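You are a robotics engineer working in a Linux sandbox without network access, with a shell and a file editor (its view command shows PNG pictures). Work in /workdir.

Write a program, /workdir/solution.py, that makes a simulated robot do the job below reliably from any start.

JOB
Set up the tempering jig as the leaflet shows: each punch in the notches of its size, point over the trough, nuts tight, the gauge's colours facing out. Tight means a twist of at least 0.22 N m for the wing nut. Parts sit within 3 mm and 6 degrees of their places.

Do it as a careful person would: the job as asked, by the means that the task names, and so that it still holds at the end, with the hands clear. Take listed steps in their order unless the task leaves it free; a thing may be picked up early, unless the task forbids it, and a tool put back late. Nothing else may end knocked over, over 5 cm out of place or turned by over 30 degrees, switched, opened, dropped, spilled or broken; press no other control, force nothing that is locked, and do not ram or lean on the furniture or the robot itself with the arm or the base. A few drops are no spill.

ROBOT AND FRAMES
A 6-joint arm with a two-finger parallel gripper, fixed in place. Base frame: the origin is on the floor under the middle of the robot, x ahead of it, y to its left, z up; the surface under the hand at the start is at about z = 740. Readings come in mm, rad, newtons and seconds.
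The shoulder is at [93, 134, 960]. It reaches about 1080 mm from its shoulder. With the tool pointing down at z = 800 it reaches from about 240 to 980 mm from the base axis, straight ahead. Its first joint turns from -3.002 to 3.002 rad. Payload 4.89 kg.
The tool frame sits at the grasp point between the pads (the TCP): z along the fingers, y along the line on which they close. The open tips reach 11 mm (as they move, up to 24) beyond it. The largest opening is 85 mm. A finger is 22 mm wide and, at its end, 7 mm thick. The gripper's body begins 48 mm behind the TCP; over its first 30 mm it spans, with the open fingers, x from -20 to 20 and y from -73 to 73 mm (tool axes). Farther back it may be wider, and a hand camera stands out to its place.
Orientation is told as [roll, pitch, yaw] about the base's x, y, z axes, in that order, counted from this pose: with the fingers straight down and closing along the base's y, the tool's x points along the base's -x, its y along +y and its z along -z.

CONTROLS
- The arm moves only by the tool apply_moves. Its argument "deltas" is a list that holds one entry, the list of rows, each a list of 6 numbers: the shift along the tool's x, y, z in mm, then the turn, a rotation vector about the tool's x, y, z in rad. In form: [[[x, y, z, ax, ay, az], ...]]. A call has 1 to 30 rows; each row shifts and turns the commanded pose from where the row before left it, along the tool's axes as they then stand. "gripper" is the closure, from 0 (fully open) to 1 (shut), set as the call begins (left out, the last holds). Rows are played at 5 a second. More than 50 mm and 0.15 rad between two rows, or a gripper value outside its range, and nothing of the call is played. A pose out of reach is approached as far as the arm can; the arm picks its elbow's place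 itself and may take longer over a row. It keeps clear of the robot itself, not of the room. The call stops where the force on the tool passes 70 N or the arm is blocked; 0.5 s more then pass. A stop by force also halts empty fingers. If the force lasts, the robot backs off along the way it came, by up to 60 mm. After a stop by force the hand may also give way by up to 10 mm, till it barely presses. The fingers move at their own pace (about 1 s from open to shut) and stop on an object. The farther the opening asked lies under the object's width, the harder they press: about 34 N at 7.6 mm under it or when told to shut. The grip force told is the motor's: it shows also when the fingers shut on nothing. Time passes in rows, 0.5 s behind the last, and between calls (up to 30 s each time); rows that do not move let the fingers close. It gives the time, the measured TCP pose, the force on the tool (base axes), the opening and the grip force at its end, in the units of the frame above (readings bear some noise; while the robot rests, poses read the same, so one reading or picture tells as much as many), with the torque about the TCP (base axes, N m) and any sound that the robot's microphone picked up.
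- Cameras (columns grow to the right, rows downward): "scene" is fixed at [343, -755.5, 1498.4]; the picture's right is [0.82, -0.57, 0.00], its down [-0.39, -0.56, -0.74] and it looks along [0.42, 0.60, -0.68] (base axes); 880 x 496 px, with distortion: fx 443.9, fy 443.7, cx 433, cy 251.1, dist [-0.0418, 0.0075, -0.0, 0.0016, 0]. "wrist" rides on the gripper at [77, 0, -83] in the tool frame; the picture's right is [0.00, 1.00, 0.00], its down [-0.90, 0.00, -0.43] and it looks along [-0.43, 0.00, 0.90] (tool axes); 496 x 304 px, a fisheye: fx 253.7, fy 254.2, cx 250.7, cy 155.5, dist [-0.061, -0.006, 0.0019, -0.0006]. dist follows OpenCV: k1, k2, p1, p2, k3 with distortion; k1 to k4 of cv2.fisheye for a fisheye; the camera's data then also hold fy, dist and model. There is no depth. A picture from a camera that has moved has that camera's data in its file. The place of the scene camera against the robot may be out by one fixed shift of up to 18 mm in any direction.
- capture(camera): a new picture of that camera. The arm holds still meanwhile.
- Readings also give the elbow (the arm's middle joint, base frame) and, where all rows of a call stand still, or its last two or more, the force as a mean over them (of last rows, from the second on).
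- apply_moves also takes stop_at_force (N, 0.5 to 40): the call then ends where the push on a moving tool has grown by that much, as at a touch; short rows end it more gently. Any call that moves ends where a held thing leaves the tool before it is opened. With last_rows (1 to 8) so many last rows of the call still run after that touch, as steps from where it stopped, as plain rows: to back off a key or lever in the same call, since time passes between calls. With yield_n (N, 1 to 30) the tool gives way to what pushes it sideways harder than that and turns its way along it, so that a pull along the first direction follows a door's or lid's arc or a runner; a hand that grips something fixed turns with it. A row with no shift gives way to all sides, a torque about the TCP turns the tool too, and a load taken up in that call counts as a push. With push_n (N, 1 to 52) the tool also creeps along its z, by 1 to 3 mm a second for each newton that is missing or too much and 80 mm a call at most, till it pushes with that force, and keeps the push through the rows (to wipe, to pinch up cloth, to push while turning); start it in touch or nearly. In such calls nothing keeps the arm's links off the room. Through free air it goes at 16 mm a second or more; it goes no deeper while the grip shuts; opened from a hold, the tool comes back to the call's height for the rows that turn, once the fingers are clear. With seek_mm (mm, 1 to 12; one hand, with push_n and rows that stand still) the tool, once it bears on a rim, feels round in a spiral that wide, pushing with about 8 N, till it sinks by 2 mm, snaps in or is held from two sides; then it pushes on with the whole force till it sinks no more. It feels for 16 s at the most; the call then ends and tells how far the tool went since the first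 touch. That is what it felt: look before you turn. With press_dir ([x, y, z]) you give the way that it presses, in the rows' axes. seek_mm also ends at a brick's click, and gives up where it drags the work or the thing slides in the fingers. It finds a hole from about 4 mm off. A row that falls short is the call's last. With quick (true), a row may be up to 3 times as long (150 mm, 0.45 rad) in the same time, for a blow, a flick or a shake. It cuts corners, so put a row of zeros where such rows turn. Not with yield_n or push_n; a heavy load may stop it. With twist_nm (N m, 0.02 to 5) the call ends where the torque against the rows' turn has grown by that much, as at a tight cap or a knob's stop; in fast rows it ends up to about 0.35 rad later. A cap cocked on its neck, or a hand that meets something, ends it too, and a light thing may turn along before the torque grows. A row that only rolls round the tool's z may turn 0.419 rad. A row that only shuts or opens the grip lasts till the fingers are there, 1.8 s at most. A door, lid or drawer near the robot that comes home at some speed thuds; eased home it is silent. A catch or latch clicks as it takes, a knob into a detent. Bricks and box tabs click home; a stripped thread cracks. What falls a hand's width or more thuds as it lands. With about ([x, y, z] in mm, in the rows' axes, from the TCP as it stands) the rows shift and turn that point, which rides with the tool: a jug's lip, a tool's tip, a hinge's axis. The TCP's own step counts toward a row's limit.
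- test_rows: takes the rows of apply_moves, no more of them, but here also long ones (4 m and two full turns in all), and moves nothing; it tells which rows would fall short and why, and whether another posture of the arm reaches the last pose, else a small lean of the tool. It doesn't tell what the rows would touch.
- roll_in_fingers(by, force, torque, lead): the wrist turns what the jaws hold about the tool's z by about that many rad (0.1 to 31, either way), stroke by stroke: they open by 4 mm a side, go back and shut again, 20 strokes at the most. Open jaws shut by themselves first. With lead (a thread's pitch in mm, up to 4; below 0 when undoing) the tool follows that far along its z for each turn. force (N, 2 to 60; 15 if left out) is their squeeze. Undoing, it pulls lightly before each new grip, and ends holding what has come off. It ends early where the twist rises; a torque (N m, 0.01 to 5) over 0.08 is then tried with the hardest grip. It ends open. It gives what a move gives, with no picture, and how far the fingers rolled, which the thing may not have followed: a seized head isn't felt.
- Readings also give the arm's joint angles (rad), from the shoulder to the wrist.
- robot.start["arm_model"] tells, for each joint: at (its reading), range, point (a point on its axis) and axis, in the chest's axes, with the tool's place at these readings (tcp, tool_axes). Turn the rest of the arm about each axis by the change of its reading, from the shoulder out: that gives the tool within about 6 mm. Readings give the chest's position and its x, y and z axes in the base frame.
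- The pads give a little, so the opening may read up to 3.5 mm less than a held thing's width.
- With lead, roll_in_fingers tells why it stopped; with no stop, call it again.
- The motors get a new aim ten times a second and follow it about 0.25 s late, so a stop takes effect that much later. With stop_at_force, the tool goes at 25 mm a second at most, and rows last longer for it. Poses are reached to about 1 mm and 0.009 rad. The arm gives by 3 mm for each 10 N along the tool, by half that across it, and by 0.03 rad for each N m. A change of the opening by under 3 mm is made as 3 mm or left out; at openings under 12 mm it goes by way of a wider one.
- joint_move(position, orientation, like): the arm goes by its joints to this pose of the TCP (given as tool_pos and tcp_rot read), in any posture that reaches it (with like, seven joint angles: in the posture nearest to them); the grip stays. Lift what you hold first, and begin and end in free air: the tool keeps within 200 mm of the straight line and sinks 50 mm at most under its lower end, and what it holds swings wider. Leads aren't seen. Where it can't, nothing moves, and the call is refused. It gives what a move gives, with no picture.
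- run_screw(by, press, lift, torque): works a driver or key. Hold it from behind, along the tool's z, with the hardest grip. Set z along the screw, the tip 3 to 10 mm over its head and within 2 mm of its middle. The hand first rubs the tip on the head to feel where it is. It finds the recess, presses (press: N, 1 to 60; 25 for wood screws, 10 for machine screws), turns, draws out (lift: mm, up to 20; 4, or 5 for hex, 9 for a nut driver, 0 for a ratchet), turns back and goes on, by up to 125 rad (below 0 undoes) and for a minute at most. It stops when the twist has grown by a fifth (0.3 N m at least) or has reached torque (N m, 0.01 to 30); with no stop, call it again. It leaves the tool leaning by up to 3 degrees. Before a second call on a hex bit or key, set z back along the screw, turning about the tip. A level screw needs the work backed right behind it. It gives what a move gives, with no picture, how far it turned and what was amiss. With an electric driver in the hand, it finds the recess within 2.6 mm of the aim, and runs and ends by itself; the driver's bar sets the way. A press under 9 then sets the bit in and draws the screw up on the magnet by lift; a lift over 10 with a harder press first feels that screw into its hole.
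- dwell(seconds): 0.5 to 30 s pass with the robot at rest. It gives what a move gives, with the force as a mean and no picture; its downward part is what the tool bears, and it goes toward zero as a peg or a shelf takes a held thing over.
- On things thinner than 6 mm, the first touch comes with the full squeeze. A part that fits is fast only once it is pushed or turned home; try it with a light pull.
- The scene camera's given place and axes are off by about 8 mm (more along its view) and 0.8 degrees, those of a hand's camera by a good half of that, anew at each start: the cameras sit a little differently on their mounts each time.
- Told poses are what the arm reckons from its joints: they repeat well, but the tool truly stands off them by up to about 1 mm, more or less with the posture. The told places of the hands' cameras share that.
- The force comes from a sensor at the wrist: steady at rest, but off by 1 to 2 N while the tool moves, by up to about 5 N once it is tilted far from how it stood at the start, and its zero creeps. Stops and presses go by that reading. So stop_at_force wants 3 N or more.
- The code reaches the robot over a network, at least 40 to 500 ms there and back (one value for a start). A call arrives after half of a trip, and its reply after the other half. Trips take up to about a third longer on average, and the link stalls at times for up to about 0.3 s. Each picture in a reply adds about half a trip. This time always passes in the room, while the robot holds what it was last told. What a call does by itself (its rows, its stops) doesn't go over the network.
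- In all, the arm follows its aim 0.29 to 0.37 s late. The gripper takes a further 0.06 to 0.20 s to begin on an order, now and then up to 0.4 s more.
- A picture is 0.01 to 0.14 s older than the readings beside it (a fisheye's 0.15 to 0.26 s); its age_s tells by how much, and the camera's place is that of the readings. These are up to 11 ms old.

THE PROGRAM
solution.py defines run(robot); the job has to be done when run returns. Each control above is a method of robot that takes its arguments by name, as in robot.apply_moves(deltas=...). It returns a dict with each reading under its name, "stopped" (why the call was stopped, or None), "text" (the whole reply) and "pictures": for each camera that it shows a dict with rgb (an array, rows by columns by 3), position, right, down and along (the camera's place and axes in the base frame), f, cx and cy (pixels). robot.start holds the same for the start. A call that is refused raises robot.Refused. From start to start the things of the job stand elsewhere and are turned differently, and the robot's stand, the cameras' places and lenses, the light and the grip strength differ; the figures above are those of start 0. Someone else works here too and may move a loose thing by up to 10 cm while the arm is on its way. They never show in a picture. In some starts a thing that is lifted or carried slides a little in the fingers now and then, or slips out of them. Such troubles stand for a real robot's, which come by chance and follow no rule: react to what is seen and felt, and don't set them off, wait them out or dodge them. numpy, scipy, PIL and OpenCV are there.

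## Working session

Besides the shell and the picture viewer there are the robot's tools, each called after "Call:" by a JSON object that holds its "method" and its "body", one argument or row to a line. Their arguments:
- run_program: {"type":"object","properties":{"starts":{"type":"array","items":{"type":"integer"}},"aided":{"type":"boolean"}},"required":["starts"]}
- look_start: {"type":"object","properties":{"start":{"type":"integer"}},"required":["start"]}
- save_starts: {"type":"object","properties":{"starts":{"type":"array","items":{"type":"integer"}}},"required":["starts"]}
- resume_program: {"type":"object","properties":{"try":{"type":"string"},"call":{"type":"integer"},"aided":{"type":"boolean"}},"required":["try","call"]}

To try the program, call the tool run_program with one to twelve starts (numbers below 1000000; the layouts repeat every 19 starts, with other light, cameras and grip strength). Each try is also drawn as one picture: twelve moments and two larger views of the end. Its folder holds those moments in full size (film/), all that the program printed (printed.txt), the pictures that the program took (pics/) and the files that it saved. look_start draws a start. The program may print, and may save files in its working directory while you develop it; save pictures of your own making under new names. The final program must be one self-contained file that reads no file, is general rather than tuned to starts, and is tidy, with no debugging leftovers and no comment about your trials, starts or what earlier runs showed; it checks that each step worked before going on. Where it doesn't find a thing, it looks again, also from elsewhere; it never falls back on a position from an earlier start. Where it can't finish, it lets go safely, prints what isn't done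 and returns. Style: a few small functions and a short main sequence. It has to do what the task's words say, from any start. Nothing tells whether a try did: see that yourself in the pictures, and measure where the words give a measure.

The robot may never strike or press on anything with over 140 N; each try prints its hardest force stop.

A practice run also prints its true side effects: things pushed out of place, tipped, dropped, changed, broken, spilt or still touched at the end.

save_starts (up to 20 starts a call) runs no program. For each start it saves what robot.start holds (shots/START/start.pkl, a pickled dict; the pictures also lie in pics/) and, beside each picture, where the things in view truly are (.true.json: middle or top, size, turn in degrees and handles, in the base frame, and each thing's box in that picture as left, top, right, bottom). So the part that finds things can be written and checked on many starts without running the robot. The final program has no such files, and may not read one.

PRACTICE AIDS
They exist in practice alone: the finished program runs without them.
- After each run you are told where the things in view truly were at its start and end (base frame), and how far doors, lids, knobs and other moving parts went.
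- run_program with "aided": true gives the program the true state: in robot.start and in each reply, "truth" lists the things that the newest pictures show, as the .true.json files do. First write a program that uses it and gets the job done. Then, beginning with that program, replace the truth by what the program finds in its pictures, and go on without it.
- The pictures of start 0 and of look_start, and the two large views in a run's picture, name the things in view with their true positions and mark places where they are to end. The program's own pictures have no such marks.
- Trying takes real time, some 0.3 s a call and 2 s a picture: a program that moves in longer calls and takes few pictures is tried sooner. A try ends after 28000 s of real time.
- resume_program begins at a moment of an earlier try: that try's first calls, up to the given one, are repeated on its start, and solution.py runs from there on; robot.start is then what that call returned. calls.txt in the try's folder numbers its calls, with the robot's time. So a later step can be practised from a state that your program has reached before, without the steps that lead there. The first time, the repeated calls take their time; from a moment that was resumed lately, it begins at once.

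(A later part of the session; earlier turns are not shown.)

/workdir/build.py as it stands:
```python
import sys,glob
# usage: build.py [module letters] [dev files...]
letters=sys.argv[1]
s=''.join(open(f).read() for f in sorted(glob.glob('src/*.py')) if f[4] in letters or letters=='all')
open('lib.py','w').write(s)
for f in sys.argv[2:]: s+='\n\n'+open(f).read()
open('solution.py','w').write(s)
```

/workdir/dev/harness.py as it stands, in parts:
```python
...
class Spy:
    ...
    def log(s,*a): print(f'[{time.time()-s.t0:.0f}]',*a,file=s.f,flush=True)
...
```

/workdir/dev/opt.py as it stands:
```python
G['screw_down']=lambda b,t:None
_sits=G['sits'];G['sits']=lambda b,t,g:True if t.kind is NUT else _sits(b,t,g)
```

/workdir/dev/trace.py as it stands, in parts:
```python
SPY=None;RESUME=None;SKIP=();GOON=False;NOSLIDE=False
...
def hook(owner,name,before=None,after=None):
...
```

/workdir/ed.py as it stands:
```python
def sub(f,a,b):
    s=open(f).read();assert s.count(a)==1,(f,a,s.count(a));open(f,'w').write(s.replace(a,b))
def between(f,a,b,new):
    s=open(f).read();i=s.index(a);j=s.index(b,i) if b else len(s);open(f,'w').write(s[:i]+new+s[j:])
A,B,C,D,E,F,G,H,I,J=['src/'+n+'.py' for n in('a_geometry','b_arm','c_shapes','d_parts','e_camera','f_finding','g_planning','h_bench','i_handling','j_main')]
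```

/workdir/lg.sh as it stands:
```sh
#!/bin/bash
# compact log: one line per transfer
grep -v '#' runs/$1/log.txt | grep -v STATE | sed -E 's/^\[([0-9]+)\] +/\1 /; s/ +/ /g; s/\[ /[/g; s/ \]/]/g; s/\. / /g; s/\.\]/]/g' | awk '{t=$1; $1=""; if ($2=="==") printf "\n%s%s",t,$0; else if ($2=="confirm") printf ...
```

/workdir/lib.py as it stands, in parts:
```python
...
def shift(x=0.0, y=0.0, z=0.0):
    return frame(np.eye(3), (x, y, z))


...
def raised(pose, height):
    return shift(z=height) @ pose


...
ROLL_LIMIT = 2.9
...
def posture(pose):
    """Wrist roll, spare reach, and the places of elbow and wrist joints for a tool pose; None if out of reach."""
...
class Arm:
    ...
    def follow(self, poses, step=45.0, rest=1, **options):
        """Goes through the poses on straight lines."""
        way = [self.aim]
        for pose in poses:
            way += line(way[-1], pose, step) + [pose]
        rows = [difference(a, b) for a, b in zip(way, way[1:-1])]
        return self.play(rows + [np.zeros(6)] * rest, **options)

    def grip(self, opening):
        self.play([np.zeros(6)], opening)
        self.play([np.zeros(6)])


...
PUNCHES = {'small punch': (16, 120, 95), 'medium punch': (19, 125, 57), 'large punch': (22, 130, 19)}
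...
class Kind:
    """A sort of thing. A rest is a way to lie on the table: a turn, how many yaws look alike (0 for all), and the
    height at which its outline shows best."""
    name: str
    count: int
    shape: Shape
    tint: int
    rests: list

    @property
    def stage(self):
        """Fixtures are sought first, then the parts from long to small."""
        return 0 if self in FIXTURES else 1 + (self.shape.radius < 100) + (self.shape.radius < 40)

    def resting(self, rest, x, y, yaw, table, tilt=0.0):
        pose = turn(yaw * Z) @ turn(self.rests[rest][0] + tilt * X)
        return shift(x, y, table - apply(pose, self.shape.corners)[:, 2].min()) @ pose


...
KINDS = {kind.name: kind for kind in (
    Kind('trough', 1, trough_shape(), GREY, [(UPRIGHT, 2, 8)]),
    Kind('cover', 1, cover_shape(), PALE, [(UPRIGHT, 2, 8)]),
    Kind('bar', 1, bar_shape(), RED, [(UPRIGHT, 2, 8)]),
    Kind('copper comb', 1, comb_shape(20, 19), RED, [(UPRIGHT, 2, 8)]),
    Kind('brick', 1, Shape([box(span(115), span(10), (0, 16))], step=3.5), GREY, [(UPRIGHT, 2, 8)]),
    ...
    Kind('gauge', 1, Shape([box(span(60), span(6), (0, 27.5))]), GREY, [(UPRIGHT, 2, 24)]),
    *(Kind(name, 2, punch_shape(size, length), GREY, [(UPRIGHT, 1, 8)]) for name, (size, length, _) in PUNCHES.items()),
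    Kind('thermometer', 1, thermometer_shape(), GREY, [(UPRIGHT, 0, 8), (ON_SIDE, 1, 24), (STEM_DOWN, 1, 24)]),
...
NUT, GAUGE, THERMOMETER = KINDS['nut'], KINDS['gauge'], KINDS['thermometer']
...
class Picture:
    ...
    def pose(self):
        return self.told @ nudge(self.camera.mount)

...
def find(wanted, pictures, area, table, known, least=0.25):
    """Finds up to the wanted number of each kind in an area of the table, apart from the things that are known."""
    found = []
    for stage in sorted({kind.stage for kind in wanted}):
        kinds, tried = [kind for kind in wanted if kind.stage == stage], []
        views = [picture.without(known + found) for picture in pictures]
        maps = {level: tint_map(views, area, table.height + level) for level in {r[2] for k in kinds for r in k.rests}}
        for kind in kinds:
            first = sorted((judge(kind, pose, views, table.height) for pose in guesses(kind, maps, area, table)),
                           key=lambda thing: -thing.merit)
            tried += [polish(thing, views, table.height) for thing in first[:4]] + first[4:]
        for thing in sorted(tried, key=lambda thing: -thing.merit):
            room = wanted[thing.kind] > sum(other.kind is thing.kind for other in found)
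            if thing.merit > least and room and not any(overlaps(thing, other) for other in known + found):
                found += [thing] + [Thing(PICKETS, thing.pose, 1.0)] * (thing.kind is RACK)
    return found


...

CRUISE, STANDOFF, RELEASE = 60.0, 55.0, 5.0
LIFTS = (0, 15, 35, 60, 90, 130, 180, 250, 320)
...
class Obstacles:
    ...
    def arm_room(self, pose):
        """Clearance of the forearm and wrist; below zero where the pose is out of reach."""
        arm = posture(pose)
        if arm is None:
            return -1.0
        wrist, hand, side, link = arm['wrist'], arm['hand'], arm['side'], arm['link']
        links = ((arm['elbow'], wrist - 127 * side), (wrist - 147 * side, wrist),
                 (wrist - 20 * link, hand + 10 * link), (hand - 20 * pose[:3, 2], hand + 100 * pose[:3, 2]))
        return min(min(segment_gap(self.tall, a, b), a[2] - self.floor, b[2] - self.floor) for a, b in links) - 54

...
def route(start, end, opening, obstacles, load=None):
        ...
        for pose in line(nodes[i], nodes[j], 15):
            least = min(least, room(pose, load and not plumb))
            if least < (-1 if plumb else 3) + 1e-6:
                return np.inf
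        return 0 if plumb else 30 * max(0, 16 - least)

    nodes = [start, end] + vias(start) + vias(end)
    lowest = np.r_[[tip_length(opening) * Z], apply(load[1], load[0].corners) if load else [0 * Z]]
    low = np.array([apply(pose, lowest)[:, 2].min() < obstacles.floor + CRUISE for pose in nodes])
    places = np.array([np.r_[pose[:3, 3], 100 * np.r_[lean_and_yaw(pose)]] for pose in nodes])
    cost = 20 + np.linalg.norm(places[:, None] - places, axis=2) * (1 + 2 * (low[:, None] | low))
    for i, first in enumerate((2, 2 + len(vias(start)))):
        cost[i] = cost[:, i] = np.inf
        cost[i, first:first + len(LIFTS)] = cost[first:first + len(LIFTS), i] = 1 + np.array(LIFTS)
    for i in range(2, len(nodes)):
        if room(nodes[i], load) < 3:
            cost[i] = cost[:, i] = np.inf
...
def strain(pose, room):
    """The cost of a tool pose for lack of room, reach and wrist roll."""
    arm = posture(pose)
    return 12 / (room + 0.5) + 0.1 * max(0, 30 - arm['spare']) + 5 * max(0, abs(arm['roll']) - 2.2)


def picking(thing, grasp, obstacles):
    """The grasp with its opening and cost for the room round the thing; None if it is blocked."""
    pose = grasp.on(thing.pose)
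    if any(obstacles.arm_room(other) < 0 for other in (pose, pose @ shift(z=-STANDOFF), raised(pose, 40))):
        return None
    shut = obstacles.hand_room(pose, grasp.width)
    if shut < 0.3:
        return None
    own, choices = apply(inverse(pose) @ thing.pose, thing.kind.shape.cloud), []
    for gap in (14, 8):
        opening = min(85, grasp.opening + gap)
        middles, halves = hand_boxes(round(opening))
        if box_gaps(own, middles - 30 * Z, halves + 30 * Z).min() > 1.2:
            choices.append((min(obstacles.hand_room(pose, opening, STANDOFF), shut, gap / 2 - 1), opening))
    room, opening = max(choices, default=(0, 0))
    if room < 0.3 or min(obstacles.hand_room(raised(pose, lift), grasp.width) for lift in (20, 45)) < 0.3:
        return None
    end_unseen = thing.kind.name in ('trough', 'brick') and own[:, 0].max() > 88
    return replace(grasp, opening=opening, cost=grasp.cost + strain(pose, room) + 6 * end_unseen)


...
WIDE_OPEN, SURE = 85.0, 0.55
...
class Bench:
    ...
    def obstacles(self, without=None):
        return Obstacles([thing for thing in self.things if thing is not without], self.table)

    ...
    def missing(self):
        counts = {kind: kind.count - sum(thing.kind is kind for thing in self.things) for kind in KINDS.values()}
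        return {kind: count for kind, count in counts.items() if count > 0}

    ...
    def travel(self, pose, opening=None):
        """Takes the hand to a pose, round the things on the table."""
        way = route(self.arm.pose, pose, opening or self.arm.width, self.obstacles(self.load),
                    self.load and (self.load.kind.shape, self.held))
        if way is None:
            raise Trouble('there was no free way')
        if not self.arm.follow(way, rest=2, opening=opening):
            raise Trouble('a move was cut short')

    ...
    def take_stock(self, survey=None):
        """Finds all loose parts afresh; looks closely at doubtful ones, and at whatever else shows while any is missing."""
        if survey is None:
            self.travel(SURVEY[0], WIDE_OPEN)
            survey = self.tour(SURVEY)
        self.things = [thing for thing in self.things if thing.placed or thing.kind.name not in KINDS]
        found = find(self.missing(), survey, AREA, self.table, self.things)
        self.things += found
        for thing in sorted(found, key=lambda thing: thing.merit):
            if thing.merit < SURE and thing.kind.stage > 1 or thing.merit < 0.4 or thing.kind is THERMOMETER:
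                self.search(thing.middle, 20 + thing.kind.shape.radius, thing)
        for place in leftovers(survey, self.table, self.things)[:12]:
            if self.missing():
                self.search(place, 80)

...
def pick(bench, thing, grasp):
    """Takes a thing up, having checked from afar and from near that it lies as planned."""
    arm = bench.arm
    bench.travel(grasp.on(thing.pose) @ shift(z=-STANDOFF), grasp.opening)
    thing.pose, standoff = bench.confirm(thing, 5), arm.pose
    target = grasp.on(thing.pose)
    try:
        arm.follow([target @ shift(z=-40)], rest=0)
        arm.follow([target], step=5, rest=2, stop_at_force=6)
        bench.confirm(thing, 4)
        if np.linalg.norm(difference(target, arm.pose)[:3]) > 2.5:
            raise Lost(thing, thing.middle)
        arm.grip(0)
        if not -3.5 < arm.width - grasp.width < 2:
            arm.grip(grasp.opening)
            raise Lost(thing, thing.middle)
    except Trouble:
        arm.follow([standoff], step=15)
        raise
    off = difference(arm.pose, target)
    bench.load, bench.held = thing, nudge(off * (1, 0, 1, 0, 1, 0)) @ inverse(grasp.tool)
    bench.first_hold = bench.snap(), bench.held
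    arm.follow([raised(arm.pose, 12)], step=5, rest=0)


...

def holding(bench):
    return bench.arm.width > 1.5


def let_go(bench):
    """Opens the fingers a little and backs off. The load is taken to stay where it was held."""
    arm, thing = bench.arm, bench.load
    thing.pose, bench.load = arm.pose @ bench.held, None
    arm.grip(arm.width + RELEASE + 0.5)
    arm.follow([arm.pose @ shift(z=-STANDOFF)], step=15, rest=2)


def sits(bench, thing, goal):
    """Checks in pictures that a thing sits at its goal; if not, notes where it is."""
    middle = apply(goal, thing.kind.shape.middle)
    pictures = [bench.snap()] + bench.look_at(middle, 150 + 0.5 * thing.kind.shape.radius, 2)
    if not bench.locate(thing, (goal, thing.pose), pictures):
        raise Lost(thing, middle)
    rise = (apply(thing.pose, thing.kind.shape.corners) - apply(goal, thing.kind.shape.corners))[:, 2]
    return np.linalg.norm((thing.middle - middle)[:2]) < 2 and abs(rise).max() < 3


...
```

```bash
cd /workdir; export OMP_NUM_THREADS=1 OPENBLAS_NUM_THREADS=1; python - <<'EOF'
from ed import *
sub(G,'''    arm = posture(pose)
    return 12 / (room + 0.5)''','''    arm = posture(pose)
    if arm['spare'] < 8 or abs(arm['roll']) > ROLL_LIMIT - 0.08:
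        return np.inf
    return 12 / (room + 0.5)''')
sub(G,'''    return replace(grasp, opening=opening, cost=grasp.cost + strain(pose, room) + 6 * end_unseen)''',
'''    cost = grasp.cost + strain(pose, room) + 6 * end_unseen
    return replace(grasp, opening=opening, cost=cost) if cost < np.inf else None''')
sub(G,'CRUISE, STANDOFF, RELEASE = 60.0, 55.0, 5.0','CRUISE, CARRY, STANDOFF, RELEASE = 60.0, 25.0, 55.0, 5.0')
sub(G,"< obstacles.floor + CRUISE for pose in nodes])","< obstacles.floor + (CARRY if load else CRUISE) for pose in nodes])")
sub(H,'''        if not self.arm.follow(way, rest=2, opening=opening):''','''        if not self.arm.follow(way, 16.0 if self.load else 45.0, rest=2, opening=opening):''')
sub(H,'"""Takes the hand to a pose, round the things on the table."""','"""Takes the hand to a pose, round the things on the table; gently if it carries something."""')
# punches share one pool, since their sizes are told apart only from near
sub(H,'''        counts = {kind: kind.count - sum(thing.kind is kind for thing in self.things) for kind in KINDS.values()}
''','''        counts = {kind: kind.count - sum(thing.kind.family == kind.family for thing in self.things) for kind in KINDS.values()}
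''')
sub(F,"sum(other.kind is thing.kind for other in found)","sum(other.kind.family == thing.kind.family for other in found)")
sub(D,'''    @property
    def stage(self):''','''    @property
    def family(self):
        """Punches are counted together, since their sizes are told apart only from near."""
        return 'punch' if self.name in PUNCHES else self.name

    @property
    def stage(self):''')
sub(D,"Kind(name, 2, punch_shape","Kind(name, 6, punch_shape")
sub(H,"if thing.merit < SURE and thing.kind.stage > 1 or thing.merit < 0.4 or thing.kind is THERMOMETER:","if thing.merit < (SURE if thing.kind.stage > 1 else 0.4) or thing.kind.family in ('punch', 'thermometer'):")
sub(I,'''        arm.grip(0)
        if not -3.5 < arm.width - grasp.width < 2:''','''        if thing.kind is NUT and abs(thing.pose[2, 0]) > 0.1:
            arm.follow([raised(arm.pose, -6)], step=0.8, stop_at_force=3)
        arm.grip(0)
        if not (-1 if thing.kind.name in PUNCHES else -3.5) < arm.width - grasp.width < 1.9:''')
sub(I,'''"""Takes a thing up, having checked from afar and from near that it lies as planned."""''','''"""Takes a thing up, having checked from afar and from near that it lies as planned. For a nut that has rolled
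    onto one wing, the finger tips go right down to the table."""''')
sub(I,'''def holding(bench):''','''def butt_up(bench, goal):
    """Slides a punch along its notches until its butt touches the jig's back wall."""
    arm, back = bench.arm, -goal[:3, 0]
    arm.follow([raised(arm.pose, 2.5)], step=1.5)
    arm.follow([shift(*8 * back) @ arm.aim], step=0.6, stop_at_force=4)
    arm.follow([shift(*-1.2 * back) @ arm.pose], step=1.5)
    arm.follow([raised(arm.aim, -5)], step=1, stop_at_force=4)


def holding(bench):''')
sub(I,"< 2 and abs(rise).max() < 3","< 3 and abs(rise).max() < 4")
sub(J,'''    let_go(bench)
    if not final:''','''    if final and thing.kind.name in PUNCHES:
        butt_up(bench, goal)
    let_go(bench)
    if not final:''')
EOF
cat >> dev/trace.py <<'EOF'
hook(G,'butt_up',None,lambda r,c,b,g:SPY.log('  butt',E(g,b.arm.pose@b.held)[:3]))
EOF
cat > dev/skip1.py <<'EOF'
SKIP=('trough','brick','steel comb','copper comb','small punch','medium punch','large punch','sleeve','bar','collar','gauge')
EOF
python build.py all dev/harness.py dev/trace.py dev/opt.py dev/skip1.py; (python t9.py "range(19)" > tmp/t9.txt 2>&1 &)
```

```text
(no output)
```

Call:
{"method": "run_program", "body": {
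  "starts": [5,12,7,1],
  "aided": true
}}

```text
start 5: the program ran to its end; ended at 696 s after 319 calls; force stops 0; side effects: none; picture: runs/019_start5/film.png
truly, at the start (base frame, mm): tempering jig base middle [695.0, -155.0, 784.0], turned -90.0 degrees; firebrick strip middle [746.0, 82.0, 748.0], turned 167.0 degrees; copper comb middle [523.0, 13.0, 749.0], turned 87.0 degrees; steel comb middle [690.0, 155.0, 757.0], turned -5.0 degrees; quench trough middle [840.0, -145.0, 748.0], turned -90.0 degrees; small hardened punch middle [790.0, -415.0, 748.0], turned 102.0 degrees; medium hardened punch middle [589.0, -458.0, 749.0], turned -96.0 degrees; large hardened punch middle [709.0, -427.0, 751.0], turned -97.0 degrees; large hardened punch middle [517.0, -636.0, 751.0], turned -137.0 degrees; medium hardened punch middle [841.0, -371.0, 749.0], turned -86.0 degrees; small hardened punch middle [470.0, -195.0, 748.0], turned 140.0 degrees; clamp bar middle [690.0, 202.0, 751.0], turned -1.0 degrees; spacer sleeve middle [646.0, -334.0, 762.0], turned 76.0 degrees; brass collar middle [540.0, -518.0, 744.0], turned -61.0 degrees; spacer sleeve middle [664.0, -509.0, 762.0], turned -12.0 degrees; brass collar middle [655.0, -426.0, 744.0], turned 45.0 degrees
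truly, at the end (base frame, mm): tempering jig base middle [695.0, -155.0, 784.0], turned -90.0 degrees; firebrick strip middle [746.0, 82.0, 748.0], turned 167.0 degrees; copper comb middle [523.0, 13.0, 749.0], turned 87.0 degrees; steel comb middle [690.0, 155.0, 757.0], turned -5.0 degrees; quench trough middle [840.0, -145.0, 748.0], turned -90.0 degrees; small hardened punch middle [790.0, -415.0, 748.0], turned 102.0 degrees; medium hardened punch middle [589.0, -458.0, 749.0], turned -96.0 degrees; large hardened punch middle [709.0, -427.0, 751.0], turned -97.0 degrees; large hardened punch middle [517.0, -636.0, 751.0], turned -137.0 degrees; medium hardened punch middle [841.0, -371.0, 749.0], turned -86.0 degrees; small hardened punch middle [470.0, -195.0, 748.0], turned 140.0 degrees; clamp bar middle [690.0, 202.0, 751.0], turned -1.0 degrees; spacer sleeve middle [646.0, -334.0, 762.0], turned 76.0 degrees; brass collar middle [540.0, -518.0, 744.0], turned -61.0 degrees; spacer sleeve middle [664.0, -509.0, 762.0], turned -12.0 degrees; brass collar middle [655.0, -426.0, 744.0], turned 45.0 degrees
The jig is set up.

start 12: the program ran to its end; ended at 1102 s after 478 calls; force stops 0; side effects: none; picture: runs/019_start12/film.png
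truly, at the start (base frame, mm): tempering jig base middle [695.0, -55.0, 784.0], turned -90.0 degrees; firebrick strip middle [667.0, 145.0, 748.0], turned -2.0 degrees; copper comb middle [622.0, 422.0, 749.0], turned -171.0 degrees; steel comb middle [645.0, 213.0, 757.0], turned -169.0 degrees; quench trough middle [840.0, -45.0, 748.0], turned -90.0 degrees; small hardened punch middle [611.0, -301.0, 748.0], turned -69.0 degrees; medium hardened punch middle [541.0, -345.0, 749.0], turned 95.0 degrees; large hardened punch middle [741.0, -328.0, 751.0], turned -86.0 degrees; large hardened punch middle [913.0, -462.0, 751.0], turned 7.0 degrees; medium hardened punch middle [937.0, -327.0, 749.0], turned -145.0 degrees; small hardened punch middle [511.0, 45.0, 748.0], turned -171.0 degrees; clamp bar middle [738.0, 286.0, 751.0], turned -1.0 degrees; spacer sleeve middle [558.0, -459.0, 762.0], turned -106.0 degrees; brass collar middle [543.0, -586.0, 744.0], turned -39.0 degrees; spacer sleeve middle [392.0, -376.0, 762.0], turned 61.0 degrees; brass collar middle [552.0, -208.0, 744.0], turned -137.0 degrees
truly, at the end (base frame, mm): tempering jig base middle [695.0, -55.0, 784.0], turned -90.0 degrees; firebrick strip middle [667.0, 145.0, 748.0], turned -2.0 degrees; copper comb middle [622.0, 422.0, 749.0], turned -171.0 degrees; steel comb middle [645.0, 213.0, 757.0], turned -169.0 degrees; quench trough middle [840.0, -45.0, 748.0], turned -90.0 degrees; small hardened punch middle [611.0, -301.0, 748.0], turned -69.0 degrees; medium hardened punch middle [541.0, -345.0, 749.0], turned 95.0 degrees; large hardened punch middle [740.0, -328.0, 751.0], turned -87.0 degrees; large hardened punch middle [913.0, -462.0, 751.0], turned 7.0 degrees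; medium hardened punch middle [937.0, -327.0, 749.0], turned -145.0 degrees; small hardened punch middle [511.0, 45.0, 748.0], turned -171.0 degrees; clamp bar middle [738.0, 286.0, 751.0], turned -1.0 degrees; spacer sleeve middle [558.0, -459.0, 762.0], turned -106.0 degrees; brass collar middle [543.0, -586.0, 744.0], turned -39.0 degrees; spacer sleeve middle [392.0, -376.0, 762.0], turned 61.0 degrees; brass collar middle [552.0, -208.0, 744.0], turned -137.0 degrees
Stopped: dev: too many surveys. Not done: thermometer

start 7: the program ran to its end; ended at 979 s after 418 calls; force stops 0; side effects: none; picture: runs/019_start7/film.png
truly, at the start (base frame, mm): tempering jig base middle [645.0, -155.0, 784.0], turned -90.0 degrees; firebrick strip middle [584.0, 35.0, 748.0], turned -2.0 degrees; copper comb middle [562.0, 102.0, 749.0], turned 8.0 degrees; steel comb middle [715.0, 181.0, 757.0], turned -16.0 degrees; quench trough middle [794.0, -132.0, 748.0], turned -88.0 degrees; small hardened punch middle [967.0, -425.0, 748.0], turned -25.0 degrees; medium hardened punch middle [395.0, -561.0, 749.0], turned -162.0 degrees; large hardened punch middle [538.0, -397.0, 751.0], turned 87.0 degrees; large hardened punch middle [584.0, -425.0, 751.0], turned -88.0 degrees; medium hardened punch middle [802.0, -387.0, 749.0], turned -93.0 degrees; small hardened punch middle [657.0, -410.0, 748.0], turned 60.0 degrees; clamp bar middle [700.0, 366.0, 751.0], turned 174.0 degrees; spacer sleeve middle [437.0, -385.0, 762.0], turned -16.0 degrees; brass collar middle [484.0, -335.0, 744.0], turned 6.0 degrees; spacer sleeve middle [744.0, -462.0, 762.0], turned 130.0 degrees; brass collar middle [666.0, -504.0, 744.0], turned 124.0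 degrees
truly, at the end (base frame, mm): tempering jig base middle [645.0, -155.0, 784.0], turned -90.0 degrees; firebrick strip middle [584.0, 35.0, 748.0], turned -2.0 degrees; copper comb middle [562.0, 102.0, 749.0], turned 8.0 degrees; steel comb middle [715.0, 181.0, 757.0], turned -16.0 degrees; quench trough middle [794.0, -132.0, 748.0], turned -88.0 degrees; small hardened punch middle [967.0, -425.0, 748.0], turned -25.0 degrees; medium hardened punch middle [395.0, -561.0, 749.0], turned -162.0 degrees; large hardened punch middle [538.0, -397.0, 751.0], turned 87.0 degrees; large hardened punch middle [584.0, -425.0, 751.0], turned -88.0 degrees; medium hardened punch middle [802.0, -387.0, 749.0], turned -93.0 degrees; small hardened punch middle [657.0, -410.0, 748.0], turned 60.0 degrees; clamp bar middle [700.0, 366.0, 751.0], turned 174.0 degrees; spacer sleeve middle [437.0, -385.0, 762.0], turned -16.0 degrees; brass collar middle [484.0, -335.0, 744.0], turned 6.0 degrees; spacer sleeve middle [744.0, -462.0, 762.0], turned 130.0 degrees; brass collar middle [666.0, -504.0, 744.0], turned 124.0 degrees
The jig is set up.

start 1: the program ran to its end; ended at 687 s after 284 calls; force stops 0; side effects: none; picture: runs/019_start1/film.png
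truly, at the start (base frame, mm): tempering jig base middle [695.0, -105.0, 784.0], turned -90.0 degrees; firebrick strip middle [758.0, 106.0, 748.0], turned -12.0 degrees; copper comb middle [729.0, 189.0, 749.0], turned -2.0 degrees; steel comb middle [558.0, 88.0, 757.0], turned 84.0 degrees; quench trough middle [846.0, -71.0, 748.0], turned -93.0 degrees; small hardened punch middle [839.0, -313.0, 748.0], turned -94.0 degrees; medium hardened punch middle [710.0, -308.0, 749.0], turned -12.0 degrees; large hardened punch middle [705.0, -372.0, 751.0], turned 4.0 degrees; large hardened punch middle [523.0, -118.0, 751.0], turned -95.0 degrees; medium hardened punch middle [921.0, -436.0, 749.0], turned 42.0 degrees; small hardened punch middle [497.0, -267.0, 748.0], turned 125.0 degrees; clamp bar middle [719.0, 235.0, 751.0], turned -1.0 degrees; spacer sleeve middle [598.0, -434.0, 762.0], turned -174.0 degrees; brass collar middle [836.0, -411.0, 744.0], turned -17.0 degrees; spacer sleeve middle [570.0, -534.0, 762.0], turned -122.0 degrees; brass collar middle [426.0, -298.0, 744.0], turned -79.0 degrees
truly, at the end (base frame, mm): tempering jig base middle [695.0, -105.0, 784.0], turned -90.0 degrees; firebrick strip middle [758.0, 106.0, 748.0], turned -12.0 degrees; copper comb middle [729.0, 189.0, 749.0], turned -2.0 degrees; steel comb middle [558.0, 88.0, 757.0], turned 84.0 degrees; quench trough middle [846.0, -71.0, 748.0], turned -93.0 degrees; small hardened punch middle [839.0, -313.0, 748.0], turned -94.0 degrees; medium hardened punch middle [710.0, -308.0, 749.0], turned -12.0 degrees; large hardened punch middle [705.0, -372.0, 751.0], turned 4.0 degrees; large hardened punch middle [523.0, -118.0, 751.0], turned -95.0 degrees; medium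 hardened punch middle [921.0, -436.0, 749.0], turned 42.0 degrees; small hardened punch middle [497.0, -267.0, 748.0], turned 125.0 degrees; clamp bar middle [719.0, 235.0, 751.0], turned -1.0 degrees; spacer sleeve middle [598.0, -434.0, 762.0], turned -174.0 degrees; brass collar middle [836.0, -411.0, 744.0], turned -17.0 degrees; spacer sleeve middle [570.0, -534.0, 762.0], turned -122.0 degrees; brass collar middle [426.0, -298.0, 744.0], turned -79.0 degrees
Stopped: dev: too many surveys. Not done: nut, cover, thermometer
```

```bash
cd /workdir; cat tmp/t9.txt; for r in 019_start5 019_start12 019_start7 019_start1; do echo "#### $r"; ./lg.sh $r | cut -c1-900; done
```

```text
0 24 trou:0/0w3 smal:0/11 smal:0/12 medi:10/10 slee:30/30 nut:2/0w40>30/40w40>20/0w40 nut:NOPLAN[ 930. -444.] ther:45/45w6>45/45w44
1 27 trou:10/10w54 smal:0/11 smal:0/12 medi:10/10 medi:11/0 larg:0/11 nut:20/50w40>20/0w40 nut:NOPLAN[ 817. -619.] ther:24/23w44>30/36w44
2 35 trou:0/0w54 smal:0/11 smal:0/12 medi:0/0>0/0 larg:20/20 nut:10/60w40>20/0w40 nut:2/0w40>30/40w40>20/0w40 ther:2/0w44>30/36w44
3 61 trou:0/0w3 smal:0/11 smal:0/12 medi:38/38s>0/0 coll:20/20s(13s)>0/0 nut:10/60w40>20/0w40 nut:0/0w40>30/40w40>20/0w40 ther:45/58w44>30/36w44
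4 110 trou:0/0w3 smal:0/11 smal:45/45s(13s)>0/12 nut:1/0w40>30/40w40>20/0w40 nut:2/0w40(21s)>30/40w40(10s)>20/0w40 ther:10/15w44(9s)>30/36w44(9s)
5 121 trou:0/0w54 smal:0/11 smal:0/12 nut:2/0w40(18s)>30/40w40>20/0w40 nut:10/61w40>20/0w40 ther:45/47w6(20s)>45/45w44
7 70 trou:0/0w3 bric:0/0(9s) stee:0/0(10s) copp:0/0(8s) smal:0/11(10s) smal:30/30s>0/12 nut:10/60w40>20/0w40 nut:NOPLAN[ 845. -641.] ther:25/44w44
6 111 trou:0/0w54(11s) stee:0/0(9s) copp:0/0(14s) smal:0/11(11s) smal:0/12(11s) slee:10/10 nut:2/62w39s(17s)>0/9w40>20/0w40 nut:20/50w40>20/0w40 ther:2/16w44
8 46 trou:0/0w3 smal:0/11 smal:0/11 slee:10/10 nut:20/50w40>20/0w40 nut:10/60w40>20/0w40 ther:10/16w44(8s)>30/36w44
9 59 trou:0/0w3 smal:0/11 smal:0/11 larg:20/20(9s) slee:10/10 nut:1/0w40>30/40w40>20/0w40 nut:2/0w40>30/40w40>20/0w40 ther:24/43w44
11 37 trou:0/0w3 smal:0/11 smal:0/12 slee:10/10 nut:2/0w40>30/40w40>20/0w40 nut:2/0w40>30/40w40>20/0w40 ther:30/37w44
10 60 trou:0/0w3 smal:0/11 smal:0/12 large punch:MISSING coll:30/30 nut:1/0w40>30/40w40>20/0w40 nut:3/0w40s(9s)>30/40w40>20/0w40 ther:38/41w6(10s)>30/61w6>45/45w44
13 31 trou:10/10w54 smal:0/11 smal:0/12 slee:30/30 nut:10/60w40>20/0w40 nut:20/51w39s>20/0w40 ther:30/37w44
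12 41 trou:0/0w3 smal:0/11 smal:0/12 medi:20/20 larg:30/30 nut:1/0w40>30/40w40>20/0w40 nut:10/60w40>20/0w40 ther:NOPLAN[1088. -218.]
14 56 trou:0/0w3 smal:0/11 smal:0/12 medi:15/10 slee:30/30 nut:2/0w40(8s)>30/40w40>20/0w40 nut:10/60w40>20/0w40 ther:33/34w44
15 57 trou:0/0w3 smal:0/11 smal:0/12 medi:24/20s>0/0 coll:10/10 nut:20/50w40>20/0w40 nut:2/1w40>30/40w40>20/0w40 ther:30/35w44
16 42 trou:0/0w3 smal:0/11 smal:0/12 coll:10/10 nut:2/0w40>30/40w40>20/0w40 nut:NOPLAN[ 951. -334.] ther:54/43w44
17 42 trou:0/0w54 smal:0/11 smal:0/12 medi:10/10 coll:20/20 nut:20/50w40>20/0w40 nut:1/0w40>30/40w40>20/0w40 ther:20/42w44
18 32 trou:0/0w3 smal:0/11 smal:0/12 coll:20/20 nut:10/60w40>20/0w40 nut:3/0w40s>20/50w40>20/0w40 ther:34/37w44>30/36w44
#### 019_start5
 | find ['leaflet', 'rack', 'block'] -> leaflet[974, -153, 873]:0.61 block[883, -514, 764]:0.55 rack[710, -739, 761]:0.51 pickets[710, -739, 867]:1.00 4 | find 14 -> small punch[471, -196, 749]:0.52 trough[840, -146, 749]:0.53 large punch[518, -635, 752]:0.55 20 | find ['small punch', 'medium punch', 'large punch'] -> small punch[471, -196, 749]:0.55 1 | find ['small punch', 'medium punch', 'large punch'] -> large punch[517, -635, 752]:0.52 1 | find ['small punch', 'medium punch', 'large punch'] -> small punch[791, -415, 749]:0.48 1 | find ['small punch', 'medium punch', 'large punch'] -> medium punch[589, -458, 751]:0.59 1 | find ['small punch', 'medium punch', 'large punch'] -> large punch[709, -427, 752]:0.57 1 | find ['small punch', 'medium punch', 'large punch', 'thermometer'] -> medium punch[841, -371, 751]:0.60 1 | find ['thermometer'] -> thermometer[838, -637, 770]:0.65/0/0 1 | s
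315 == nut [413 -353 749] (False, np.float64(39.5), 54, 30, 40, [420.0, -360.0, 744.0]) |c 0.68 |c 0.66 |w40.0 | load [1.8 -3 43.8] 1.01 |low [-0.1 -0.8 -0.6 | find ['nut'] -> nut[422, -360, 752]:0.62/1/1 1
345 == nut [422 -360 752] (True, 16.5, 30, 0, 0, [726.0, -290.0, 811.0]) |c 0.59 |c 0.63 |w16.7 | load [0 0 0] 1.0 |low [0.5 0.6 8 | find ['nut'] -> nut[792, -535, 749]:0.68/90/0 1
376 == nut [792 -535 749] (False, np.float64(39.5), 54, 20, 50, [480.0, -380.0, 744.0]) |c 0.47 |c 0.59 |w40.0 | load [2.3 -3.4 68.8] 1.07 |low [-0 -0 -1.8 | find ['nut'] -> nut[479, -380, 752]:0.59/0/-0 1
407 == nut [479 -380 752] (True, 16.5, 30, 0, 0, [726.0, -20.0, 811.0]) |c 0.71 |c 0.65 |w16.7 | load [0 0 0] 1.0 |low [-0.4 -0.7 7.5
429 == cover [682 270 757] (True, 19.4, 33, 0, 0, [767.0, -155.0, 795.0]) |c 0.74 |c 0.6 |w20.1 | load [0 0 0] 1.0 |low [0.2 0 0.1 | sits True [-0.6 -0.5 0.7 -0.2 5 -1.8] 0.76 | find 12 -> small punch[471, -196, 749]:0.51 large punch[517, -635, 752]:0.54 trough[840, -146, 749]:0.56 17 | find ['small punch', 'medium punch', 'large punch'] -> small punch[471, -196, 749]:0.54 1 | find ['small punch', 'medium punch', 'large punch'] -> large punch[517, -636, 752]:0.56 1 | find ['small punch', 'medium punch', 'large punch'] -> small punch[791, -415, 749]:0.47 1 | find ['small punch', 'medium punch', 'large punch'] -> medium punch[589, -458, 751]:0.53 1 | find ['small punch', 'medium punch', 'large punch'] -> large punch[709, -427, 752]:0.53 1 | find ['small punch', 'medium punch', 'large punch', 'thermometer'] -> medium punch[841, -371, 751]:0.60 1 | find ['thermometer'] -> thermometer[838, -6
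646 == thermometer [838 -637 770] (False, 5.5, 20, 45, 46, [440.0, -400.0, 763.0]) |c 0.72 |c 0.81 |w5.9 | load [0 0 0] 1.0 |low [0.1 -1.9 -0.5 | find ['thermometer'] -> thermometer[465, -389, 762]:0.51/88/-1 1
697 == thermometer [465 -389 762] (True, 44.2, 58, 52, 39, [767.0, -155.0, 845.0]) |c 0.71 |c 0.66 |w43.1 | load [-0.3 -0.2 -15.6] 1.01 |low [-0.9 0.4 1.4 | sits True [-1.5 -0.1 -0.4 -4 -6.4 -1] 0.68
#### 019_start12
 | find ['leaflet', 'rack', 'block'] -> leaflet[984, -28, 873]:0.67 block[800, -444, 764]:0.65 rack[711, -637, 760]:0.52 pickets[711, -637, 866]:1.00 4 | find 14 -> thermometer[784, -517, 766]:0.42/82/-0 large punch[911, -461, 752]:0.51 small punch[513, 46, 749]:0.55 20 | find ['thermometer'] -> 0 | find ['small punch', 'medium punch', 'large punch', 'thermometer'] -> large punch[913, -462, 752]:0.55 1 | find ['small punch', 'medium punch', 'large punch', 'thermometer'] -> small punch[512, 46, 749]:0.63 1 | find ['small punch', 'medium punch', 'large punch', 'thermometer'] -> medium punch[542, -345, 750]:0.50 1 | find ['small punch', 'medium punch', 'large punch', 'thermometer'] -> medium punch[938, -326, 750]:0.66 1 | find ['small punch', 'medium punch', 'large punch', 'thermometer'] -> small punch[611, -300, 749]:0.63 1 | find ['small punch', 'medium punch', 'large punch', 'thermometer
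372 == nut [622 -462 750] (False, np.float64(39.5), 54, 0, 1, [440.0, -500.0, 749.0]) | !! confirm Lost('the nut was lost') 0.0 | recover the nut was lost [628.7 -464.6 819.8] 53.3 | find ['thermometer', 'nut'] -> nut[611, -532, 749]:0.70/90/-16 1 | find ['thermometer', 'nut'] -> nut[611, -532, 749]:0.63/90/-17 1
411 == nut [611 -532 749] (False, np.float64(39.5), 56, 2, 0, [440.0, -500.0, 749.0]) |c 0.6 |c 0.68 |w39.2 | load [0.4 0.6 31.3] 1.01 |low [-0.2 -0.4 0.5 | find ['thermometer', 'nut'] -> nut[441, -510, 749]:0.68/90/-17 1
452 == nut [441 -510 749] (False, np.float64(38.8), 53, 2, 62, [440.0, -520.0, 745.0]) |c 0.68 |c 0.75 |w39.2 | load [0 0 0] 1.0 |low [-0.4 -0.3 -0.6 | find ['thermometer', 'nut'] -> nut[439, -521, 752]:0.65/1/-0 1
490 == nut [439 -521 752] (True, 16.5, 30, 0, 0, [727.0, -190.0, 810.0]) |c 0.65 |c 0.55 |w16.9 | load [0 0 0] 1.0 |low [-0.3 -1.4 8.4 | find ['thermometer', 'nut'] -> nut[835, -350, 749]:0.62/90/2 1
540 == nut [835 -350 749] (False, np.float64(39.5), 54, 20, 49, [440.0, -500.0, 744.0]) |c 0.63 |c 0.7 |w40.0 | !! lower Trouble('a move was cut short') 0.7 | recover a move was cut short [742.8 -384.9 840.1] 0.0 | find ['thermometer', 'nut'] -> nut[770, -351, 752]:0.57/0/-0 1 | find ['thermometer', 'nut'] -> nut[770, -351, 752]:0.62/1/-1 1
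583 == nut [770 -351 752] (False, np.float64(38.4), 52, 20, 6, [420.0, -260.0, 744.0]) |c 0.6 |c 0.61 | !! pick Lost('the nut was lost') 0.61 | recover the nut was lost [752.4 -343 824.1] 51.8 | find ['thermometer', 'nut'] -> nut[775, -353, 752]:0.59/0/-0 1 | find ['thermometer', 'nut'] -> nut[775, -353, 752]:0.56/2/-1 1
623 == nut [775 -353 752] (True, 16.5, 30, 1, 0, [726.0, 80.0, 811.0]) |c 0.64 |c 0.57 |w17.3 | load [-0.1 0 62.5] 1.03 |low [-0.4 -0.9 7.7
653 == cover [761 353 757] (True, 19.4, 33, 0, 0, [768.0, -55.0, 795.0]) |c 0.73 |c 0.58 |w20.2 | load [0.7 -0.7 24.2] 1.06 |low [0.4 0.1 0.2 | sits True [0.4 -0.4 1.7 1.1 6.5 -3.9] 0.7 | find 12 -> thermometer[1076, -208, 763]:0.42/89/0 large punch[911, -462, 752]:0.52 small punch[512, 46, 749]:0.55 17 | find ['small punch', 'medium punch', 'large punch', 'thermometer'] -> large punch[913, -462, 752]:0.55 1 | find ['small punch', 'medium punch', 'large punch', 'thermometer'] -> small punch[512, 46, 749]:0.65 1 | find ['small punch', 'medium punch', 'large punch', 'thermometer'] -> medium punch[542, -345, 750]:0.50 1 | find ['small punch', 'medium punch', 'large punch', 'thermometer'] -> medium punch[938, -326, 750]:0.65 1 | find ['small punch', 'medium punch', 'large punch', 'thermometer'] -> large punch[740, -328, 752]:0.58 1 | find ['small punch', 'medium punch', 'large punch', 'therm
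#### 019_start7
 | find ['leaflet', 'rack', 'block'] -> block[750, -546, 764]:0.61 leaflet[934, -154, 873]:0.58 rack[660, -739, 761]:0.56 pickets[660, -739, 867]:1.00 4 | find 14 -> thermometer[829, -521, 753]:0.43/115/5 small punch[966, -425, 749]:0.53 sleeve[744, -463, 763]:0.54 20 | find ['thermometer'] -> thermometer[888, -561, 771]:0.60/0/0 1 | find ['small punch', 'medium punch', 'large punch', 'sleeve'] -> sleeve[744, -463, 763]:0.58 1 | find ['small punch', 'medium punch', 'large punch'] -> medium punch[395, -562, 751]:0.58 1 | find ['small punch', 'medium punch', 'large punch'] -> small punch[657, -410, 749]:0.57 1 | find ['small punch', 'medium punch', 'large punch'] -> medium punch[802, -387, 751]:0.51 1 | find ['small punch', 'medium punch', 'large punch'] -> large punch[538, -398, 752]:0.63 1 | find ['small punch', 'medium punch', 'large punch'] -> large punch[584, -426, 752]:0.65 1 | find 
406 == nut [753 -353 750] (False, np.float64(39.5), 54, 30, 39, [360.0, -300.0, 744.0]) |c 0.77 |c 0.77 |w40.0 | load [1.1 0.9 12.5] 1.34 SLID |low [0.1 -0.4 -1 | find ['small punch', 'medium punch', 'large punch', 'nut'] -> nut[360, -298, 752]:0.67/1/0 1
446 == nut [360 -298 752] (True, 16.5, 30, 0, 0, [675.0, -291.0, 811.0]) |c 0.65 |c 0.66 |w16.6 | load [0 0 0] 1.0 |low [-0.2 0.2 7.9 | find 14 -> small punch[654, -416, 749]:0.45 sleeve[744, -463, 763]:0.55 small punch[966, -425, 749]:0.56 19 | find ['small punch', 'medium punch', 'large punch'] -> small punch[657, -410, 749]:0.59 1 | find ['sleeve'] -> sleeve[744, -463, 763]:0.62 1 | find ['small punch', 'medium punch', 'large punch'] -> medium punch[396, -562, 751]:0.60 1 | find ['small punch', 'medium punch', 'large punch'] -> medium punch[802, -387, 751]:0.58 1 | find ['small punch', 'medium punch', 'large punch', 'thermometer']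 -> thermometer[888, -561, 770]:0.53/0/-0 1 | find ['small punch', 'medium punch', 'large punch'] -> large punch[538, -398, 752]:0.60 1 | find ['small punch', 'medium punch', 'large punch'] -> large punch[584, -425, 752]:0.63 1 | find ['small punch', 'medium 
731 == nut [844 -641 750] (False, np.float64(39.5), 54, 30, 40, [420.0, -680.0, 744.0]) |c 0.82 |c 0.85 |w40.0 | load [-2.2 3.4 -31.3] 1.1 |low [-0.7 -0.5 -1.1 | find ['small punch', 'medium punch', 'large punch', 'nut'] -> nut[420, -681, 752]:0.67/1/-0 1
777 == nut [420 -681 752] (True, 16.5, 30, 1, 0, [675.0, -21.0, 811.0]) |c 0.69 |c 0.72 |w16.6 | load [0 0 0] 1.0 |low [-0.9 -0.4 7.6
818 == cover [700 275 757] (True, 19.4, 33, 0, 0, [717.0, -156.0, 796.0]) |c 0.84 |c 0.68 |w20.0 | load [0 0 0] 1.0 |low [0.2 -0 0.3 | sits True [-0.6 -0 0.9 -2.2 6.5 5.2] 0.81 | find ['small punch', 'medium punch', 'large punch', 'thermometer'] -> thermometer[888, -561, 770]:0.55/0/0 1
855 == thermometer [888 -561 770] (False, 5.5, 20, 45, 46, [420.0, -680.0, 763.0]) |c 0.79 |c 0.73 |w5.9 | load [-1.6 7.9 -197.6] 1.92 SLID |low [-0.4 0.1 -0.5 | find ['small punch', 'medium punch', 'large punch', 'thermometer'] -> thermometer[434, -660, 764]:0.54/88/-2 1
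892 == thermometer [434 -660 764] (True, 44.2, 58, 53, 39, [717.0, -156.0, 846.0]) |c 0.75 |c 0.64 |w43.3 | load [-0.4 -0.2 0] 1.01 |low [-0.2 -0 0.6 | sits True [-1.3 -1.6 -0.5 0.7 19.3 2.6] 0.72
#### 019_start1
 | find ['leaflet', 'rack', 'block'] -> leaflet[980, -105, 873]:0.68 block[799, -495, 763]:0.58 rack[709, -688, 760]:0.50 pickets[709, -688, 866]:1.00 4 | find 14 -> small punch[496, -268, 749]:0.47 trough[845, -71, 749]:0.49 small punch[838, -312, 749]:0.54 20 | find ['small punch', 'medium punch', 'large punch'] -> small punch[497, -267, 749]:0.51 1 | find ['small punch', 'medium punch', 'large punch'] -> small punch[838, -312, 749]:0.64 1 | find ['thermometer'] -> thermometer[896, -536, 753]:0.51/116/-0 1 | find ['small punch', 'medium punch', 'large punch'] -> medium punch[709, -307, 750]:0.60 1 | find ['small punch', 'medium punch', 'large punch'] -> large punch[704, -372, 752]:0.54 1 | find ['small punch', 'medium punch', 'large punch'] -> medium punch[920, -436, 750]:0.54 1 | find ['small punch', 'medium punch', 'large punch'] -> large punch[522, -117, 752]:0.52 1 | stock missing 
326 == nut [560 -379 749] (False, np.float64(39.5), 54, 20, 49, [480.0, -420.0, 743.0]) |c 0.7 |c 0.74 |w39.9 | load [0 0 0] 1.0 |low [-0.1 -0.5 -1.6 | find ['nut'] -> nut[478, -420, 752]:0.62/1/1 1
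353 == nut [478 -420 752] (True, 16.5, 30, 0, 0, [724.0, -240.0, 810.0]) |c 0.58 |c 0.61 |w16.8 | load [0 0 0] 1.0 |low [0.4 -0.2 8 | find 14 -> small punch[497, -268, 749]:0.49 trough[845, -71, 749]:0.51 bar[718, 234, 751]:0.54 19 | find ['small punch', 'medium punch', 'large punch'] -> small punch[497, -267, 749]:0.55 1 | find ['thermometer'] -> thermometer[896, -536, 753]:0.50/116/1 1 | find ['small punch', 'medium punch', 'large punch'] -> small punch[838, -312, 749]:0.60 1 | find ['small punch', 'medium punch', 'large punch'] -> medium punch[709, -307, 750]:0.58 1 | find ['small punch', 'medium punch', 'large punch'] -> medium punch[920, -436, 750]:0.55 1 | find ['small punch', 'medium punch', 'large punch'] -> large punch[704, -372, 752]:0.54 1 | find ['small punch', 'medium punch', 'large punch'] -> large punch[522, -117, 752]:0.57 1 | stock missing []
568 == nut [817 -619 749] None | !! advance Trouble('the nut could not be reached') 0.36 | recover the nut could not be reached [504.7 -117.9 866.2] 85.1 | find 14 -> trough[845, -71, 749]:0.49 small punch[497, -268, 749]:0.50 bar[718, 234, 751]:0.55 19 | find ['small punch', 'medium punch', 'large punch'] -> small punch[497, -267, 749]:0.53 1 | find ['small punch', 'medium punch', 'large punch'] -> small punch[838, -312, 749]:0.58 1 | find ['small punch', 'medium punch', 'large punch'] -> medium punch[709, -307, 750]:0.61 1 | find ['thermometer'] -> thermometer[896, -536, 753]:0.50/115/-2 1 | find ['small punch', 'medium punch', 'large punch'] -> large punch[704, -372, 752]:0.53 1 | find ['small punch', 'medium punch', 'large punch'] -> large punch[522, -117, 752]:0.53 1 | find ['small punch', 'medium punch', 'large punch'] -> medium punch[920, -436, 750]:0.56 1 | stock missing []
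760 == nut [817 -619 749] None | !! advance Trouble('the nut could not be reached') 0.22 | recover the nut could not be reached [876 -436.6 855] 85.1 | !! advance Trouble('dev: too many surveys') 0.22 | recover dev: too many surveys [876 -436.6 855] 85.1 | !! advance Trouble('dev: too many surveys') 0.22 | recover dev: too many surveys [876 -436.6 855] 85.1 | !! advance Trouble('dev: too many surveys') 0.22 | recover dev: too many surveys [876 -436.6 855] 85.1 | !! advance Trouble('dev: too many surveys') 0.22 | recover dev: too many surveys [876 -436.6 855] 85.1 | !! advance Trouble('dev: too many surveys') 0.22 | recover dev: too many surveys [876 -436.6 855] 85.1 | !! advance Trouble('dev: too many surveys') 0.22 | recover dev: too many surveys [876 -436.6 855] 85.1 | !! advance Trouble('dev: too many surveys') 0.22 | recover dev: too many surveys [876 -436.6 855] 85.1 | !! advance Tr
```

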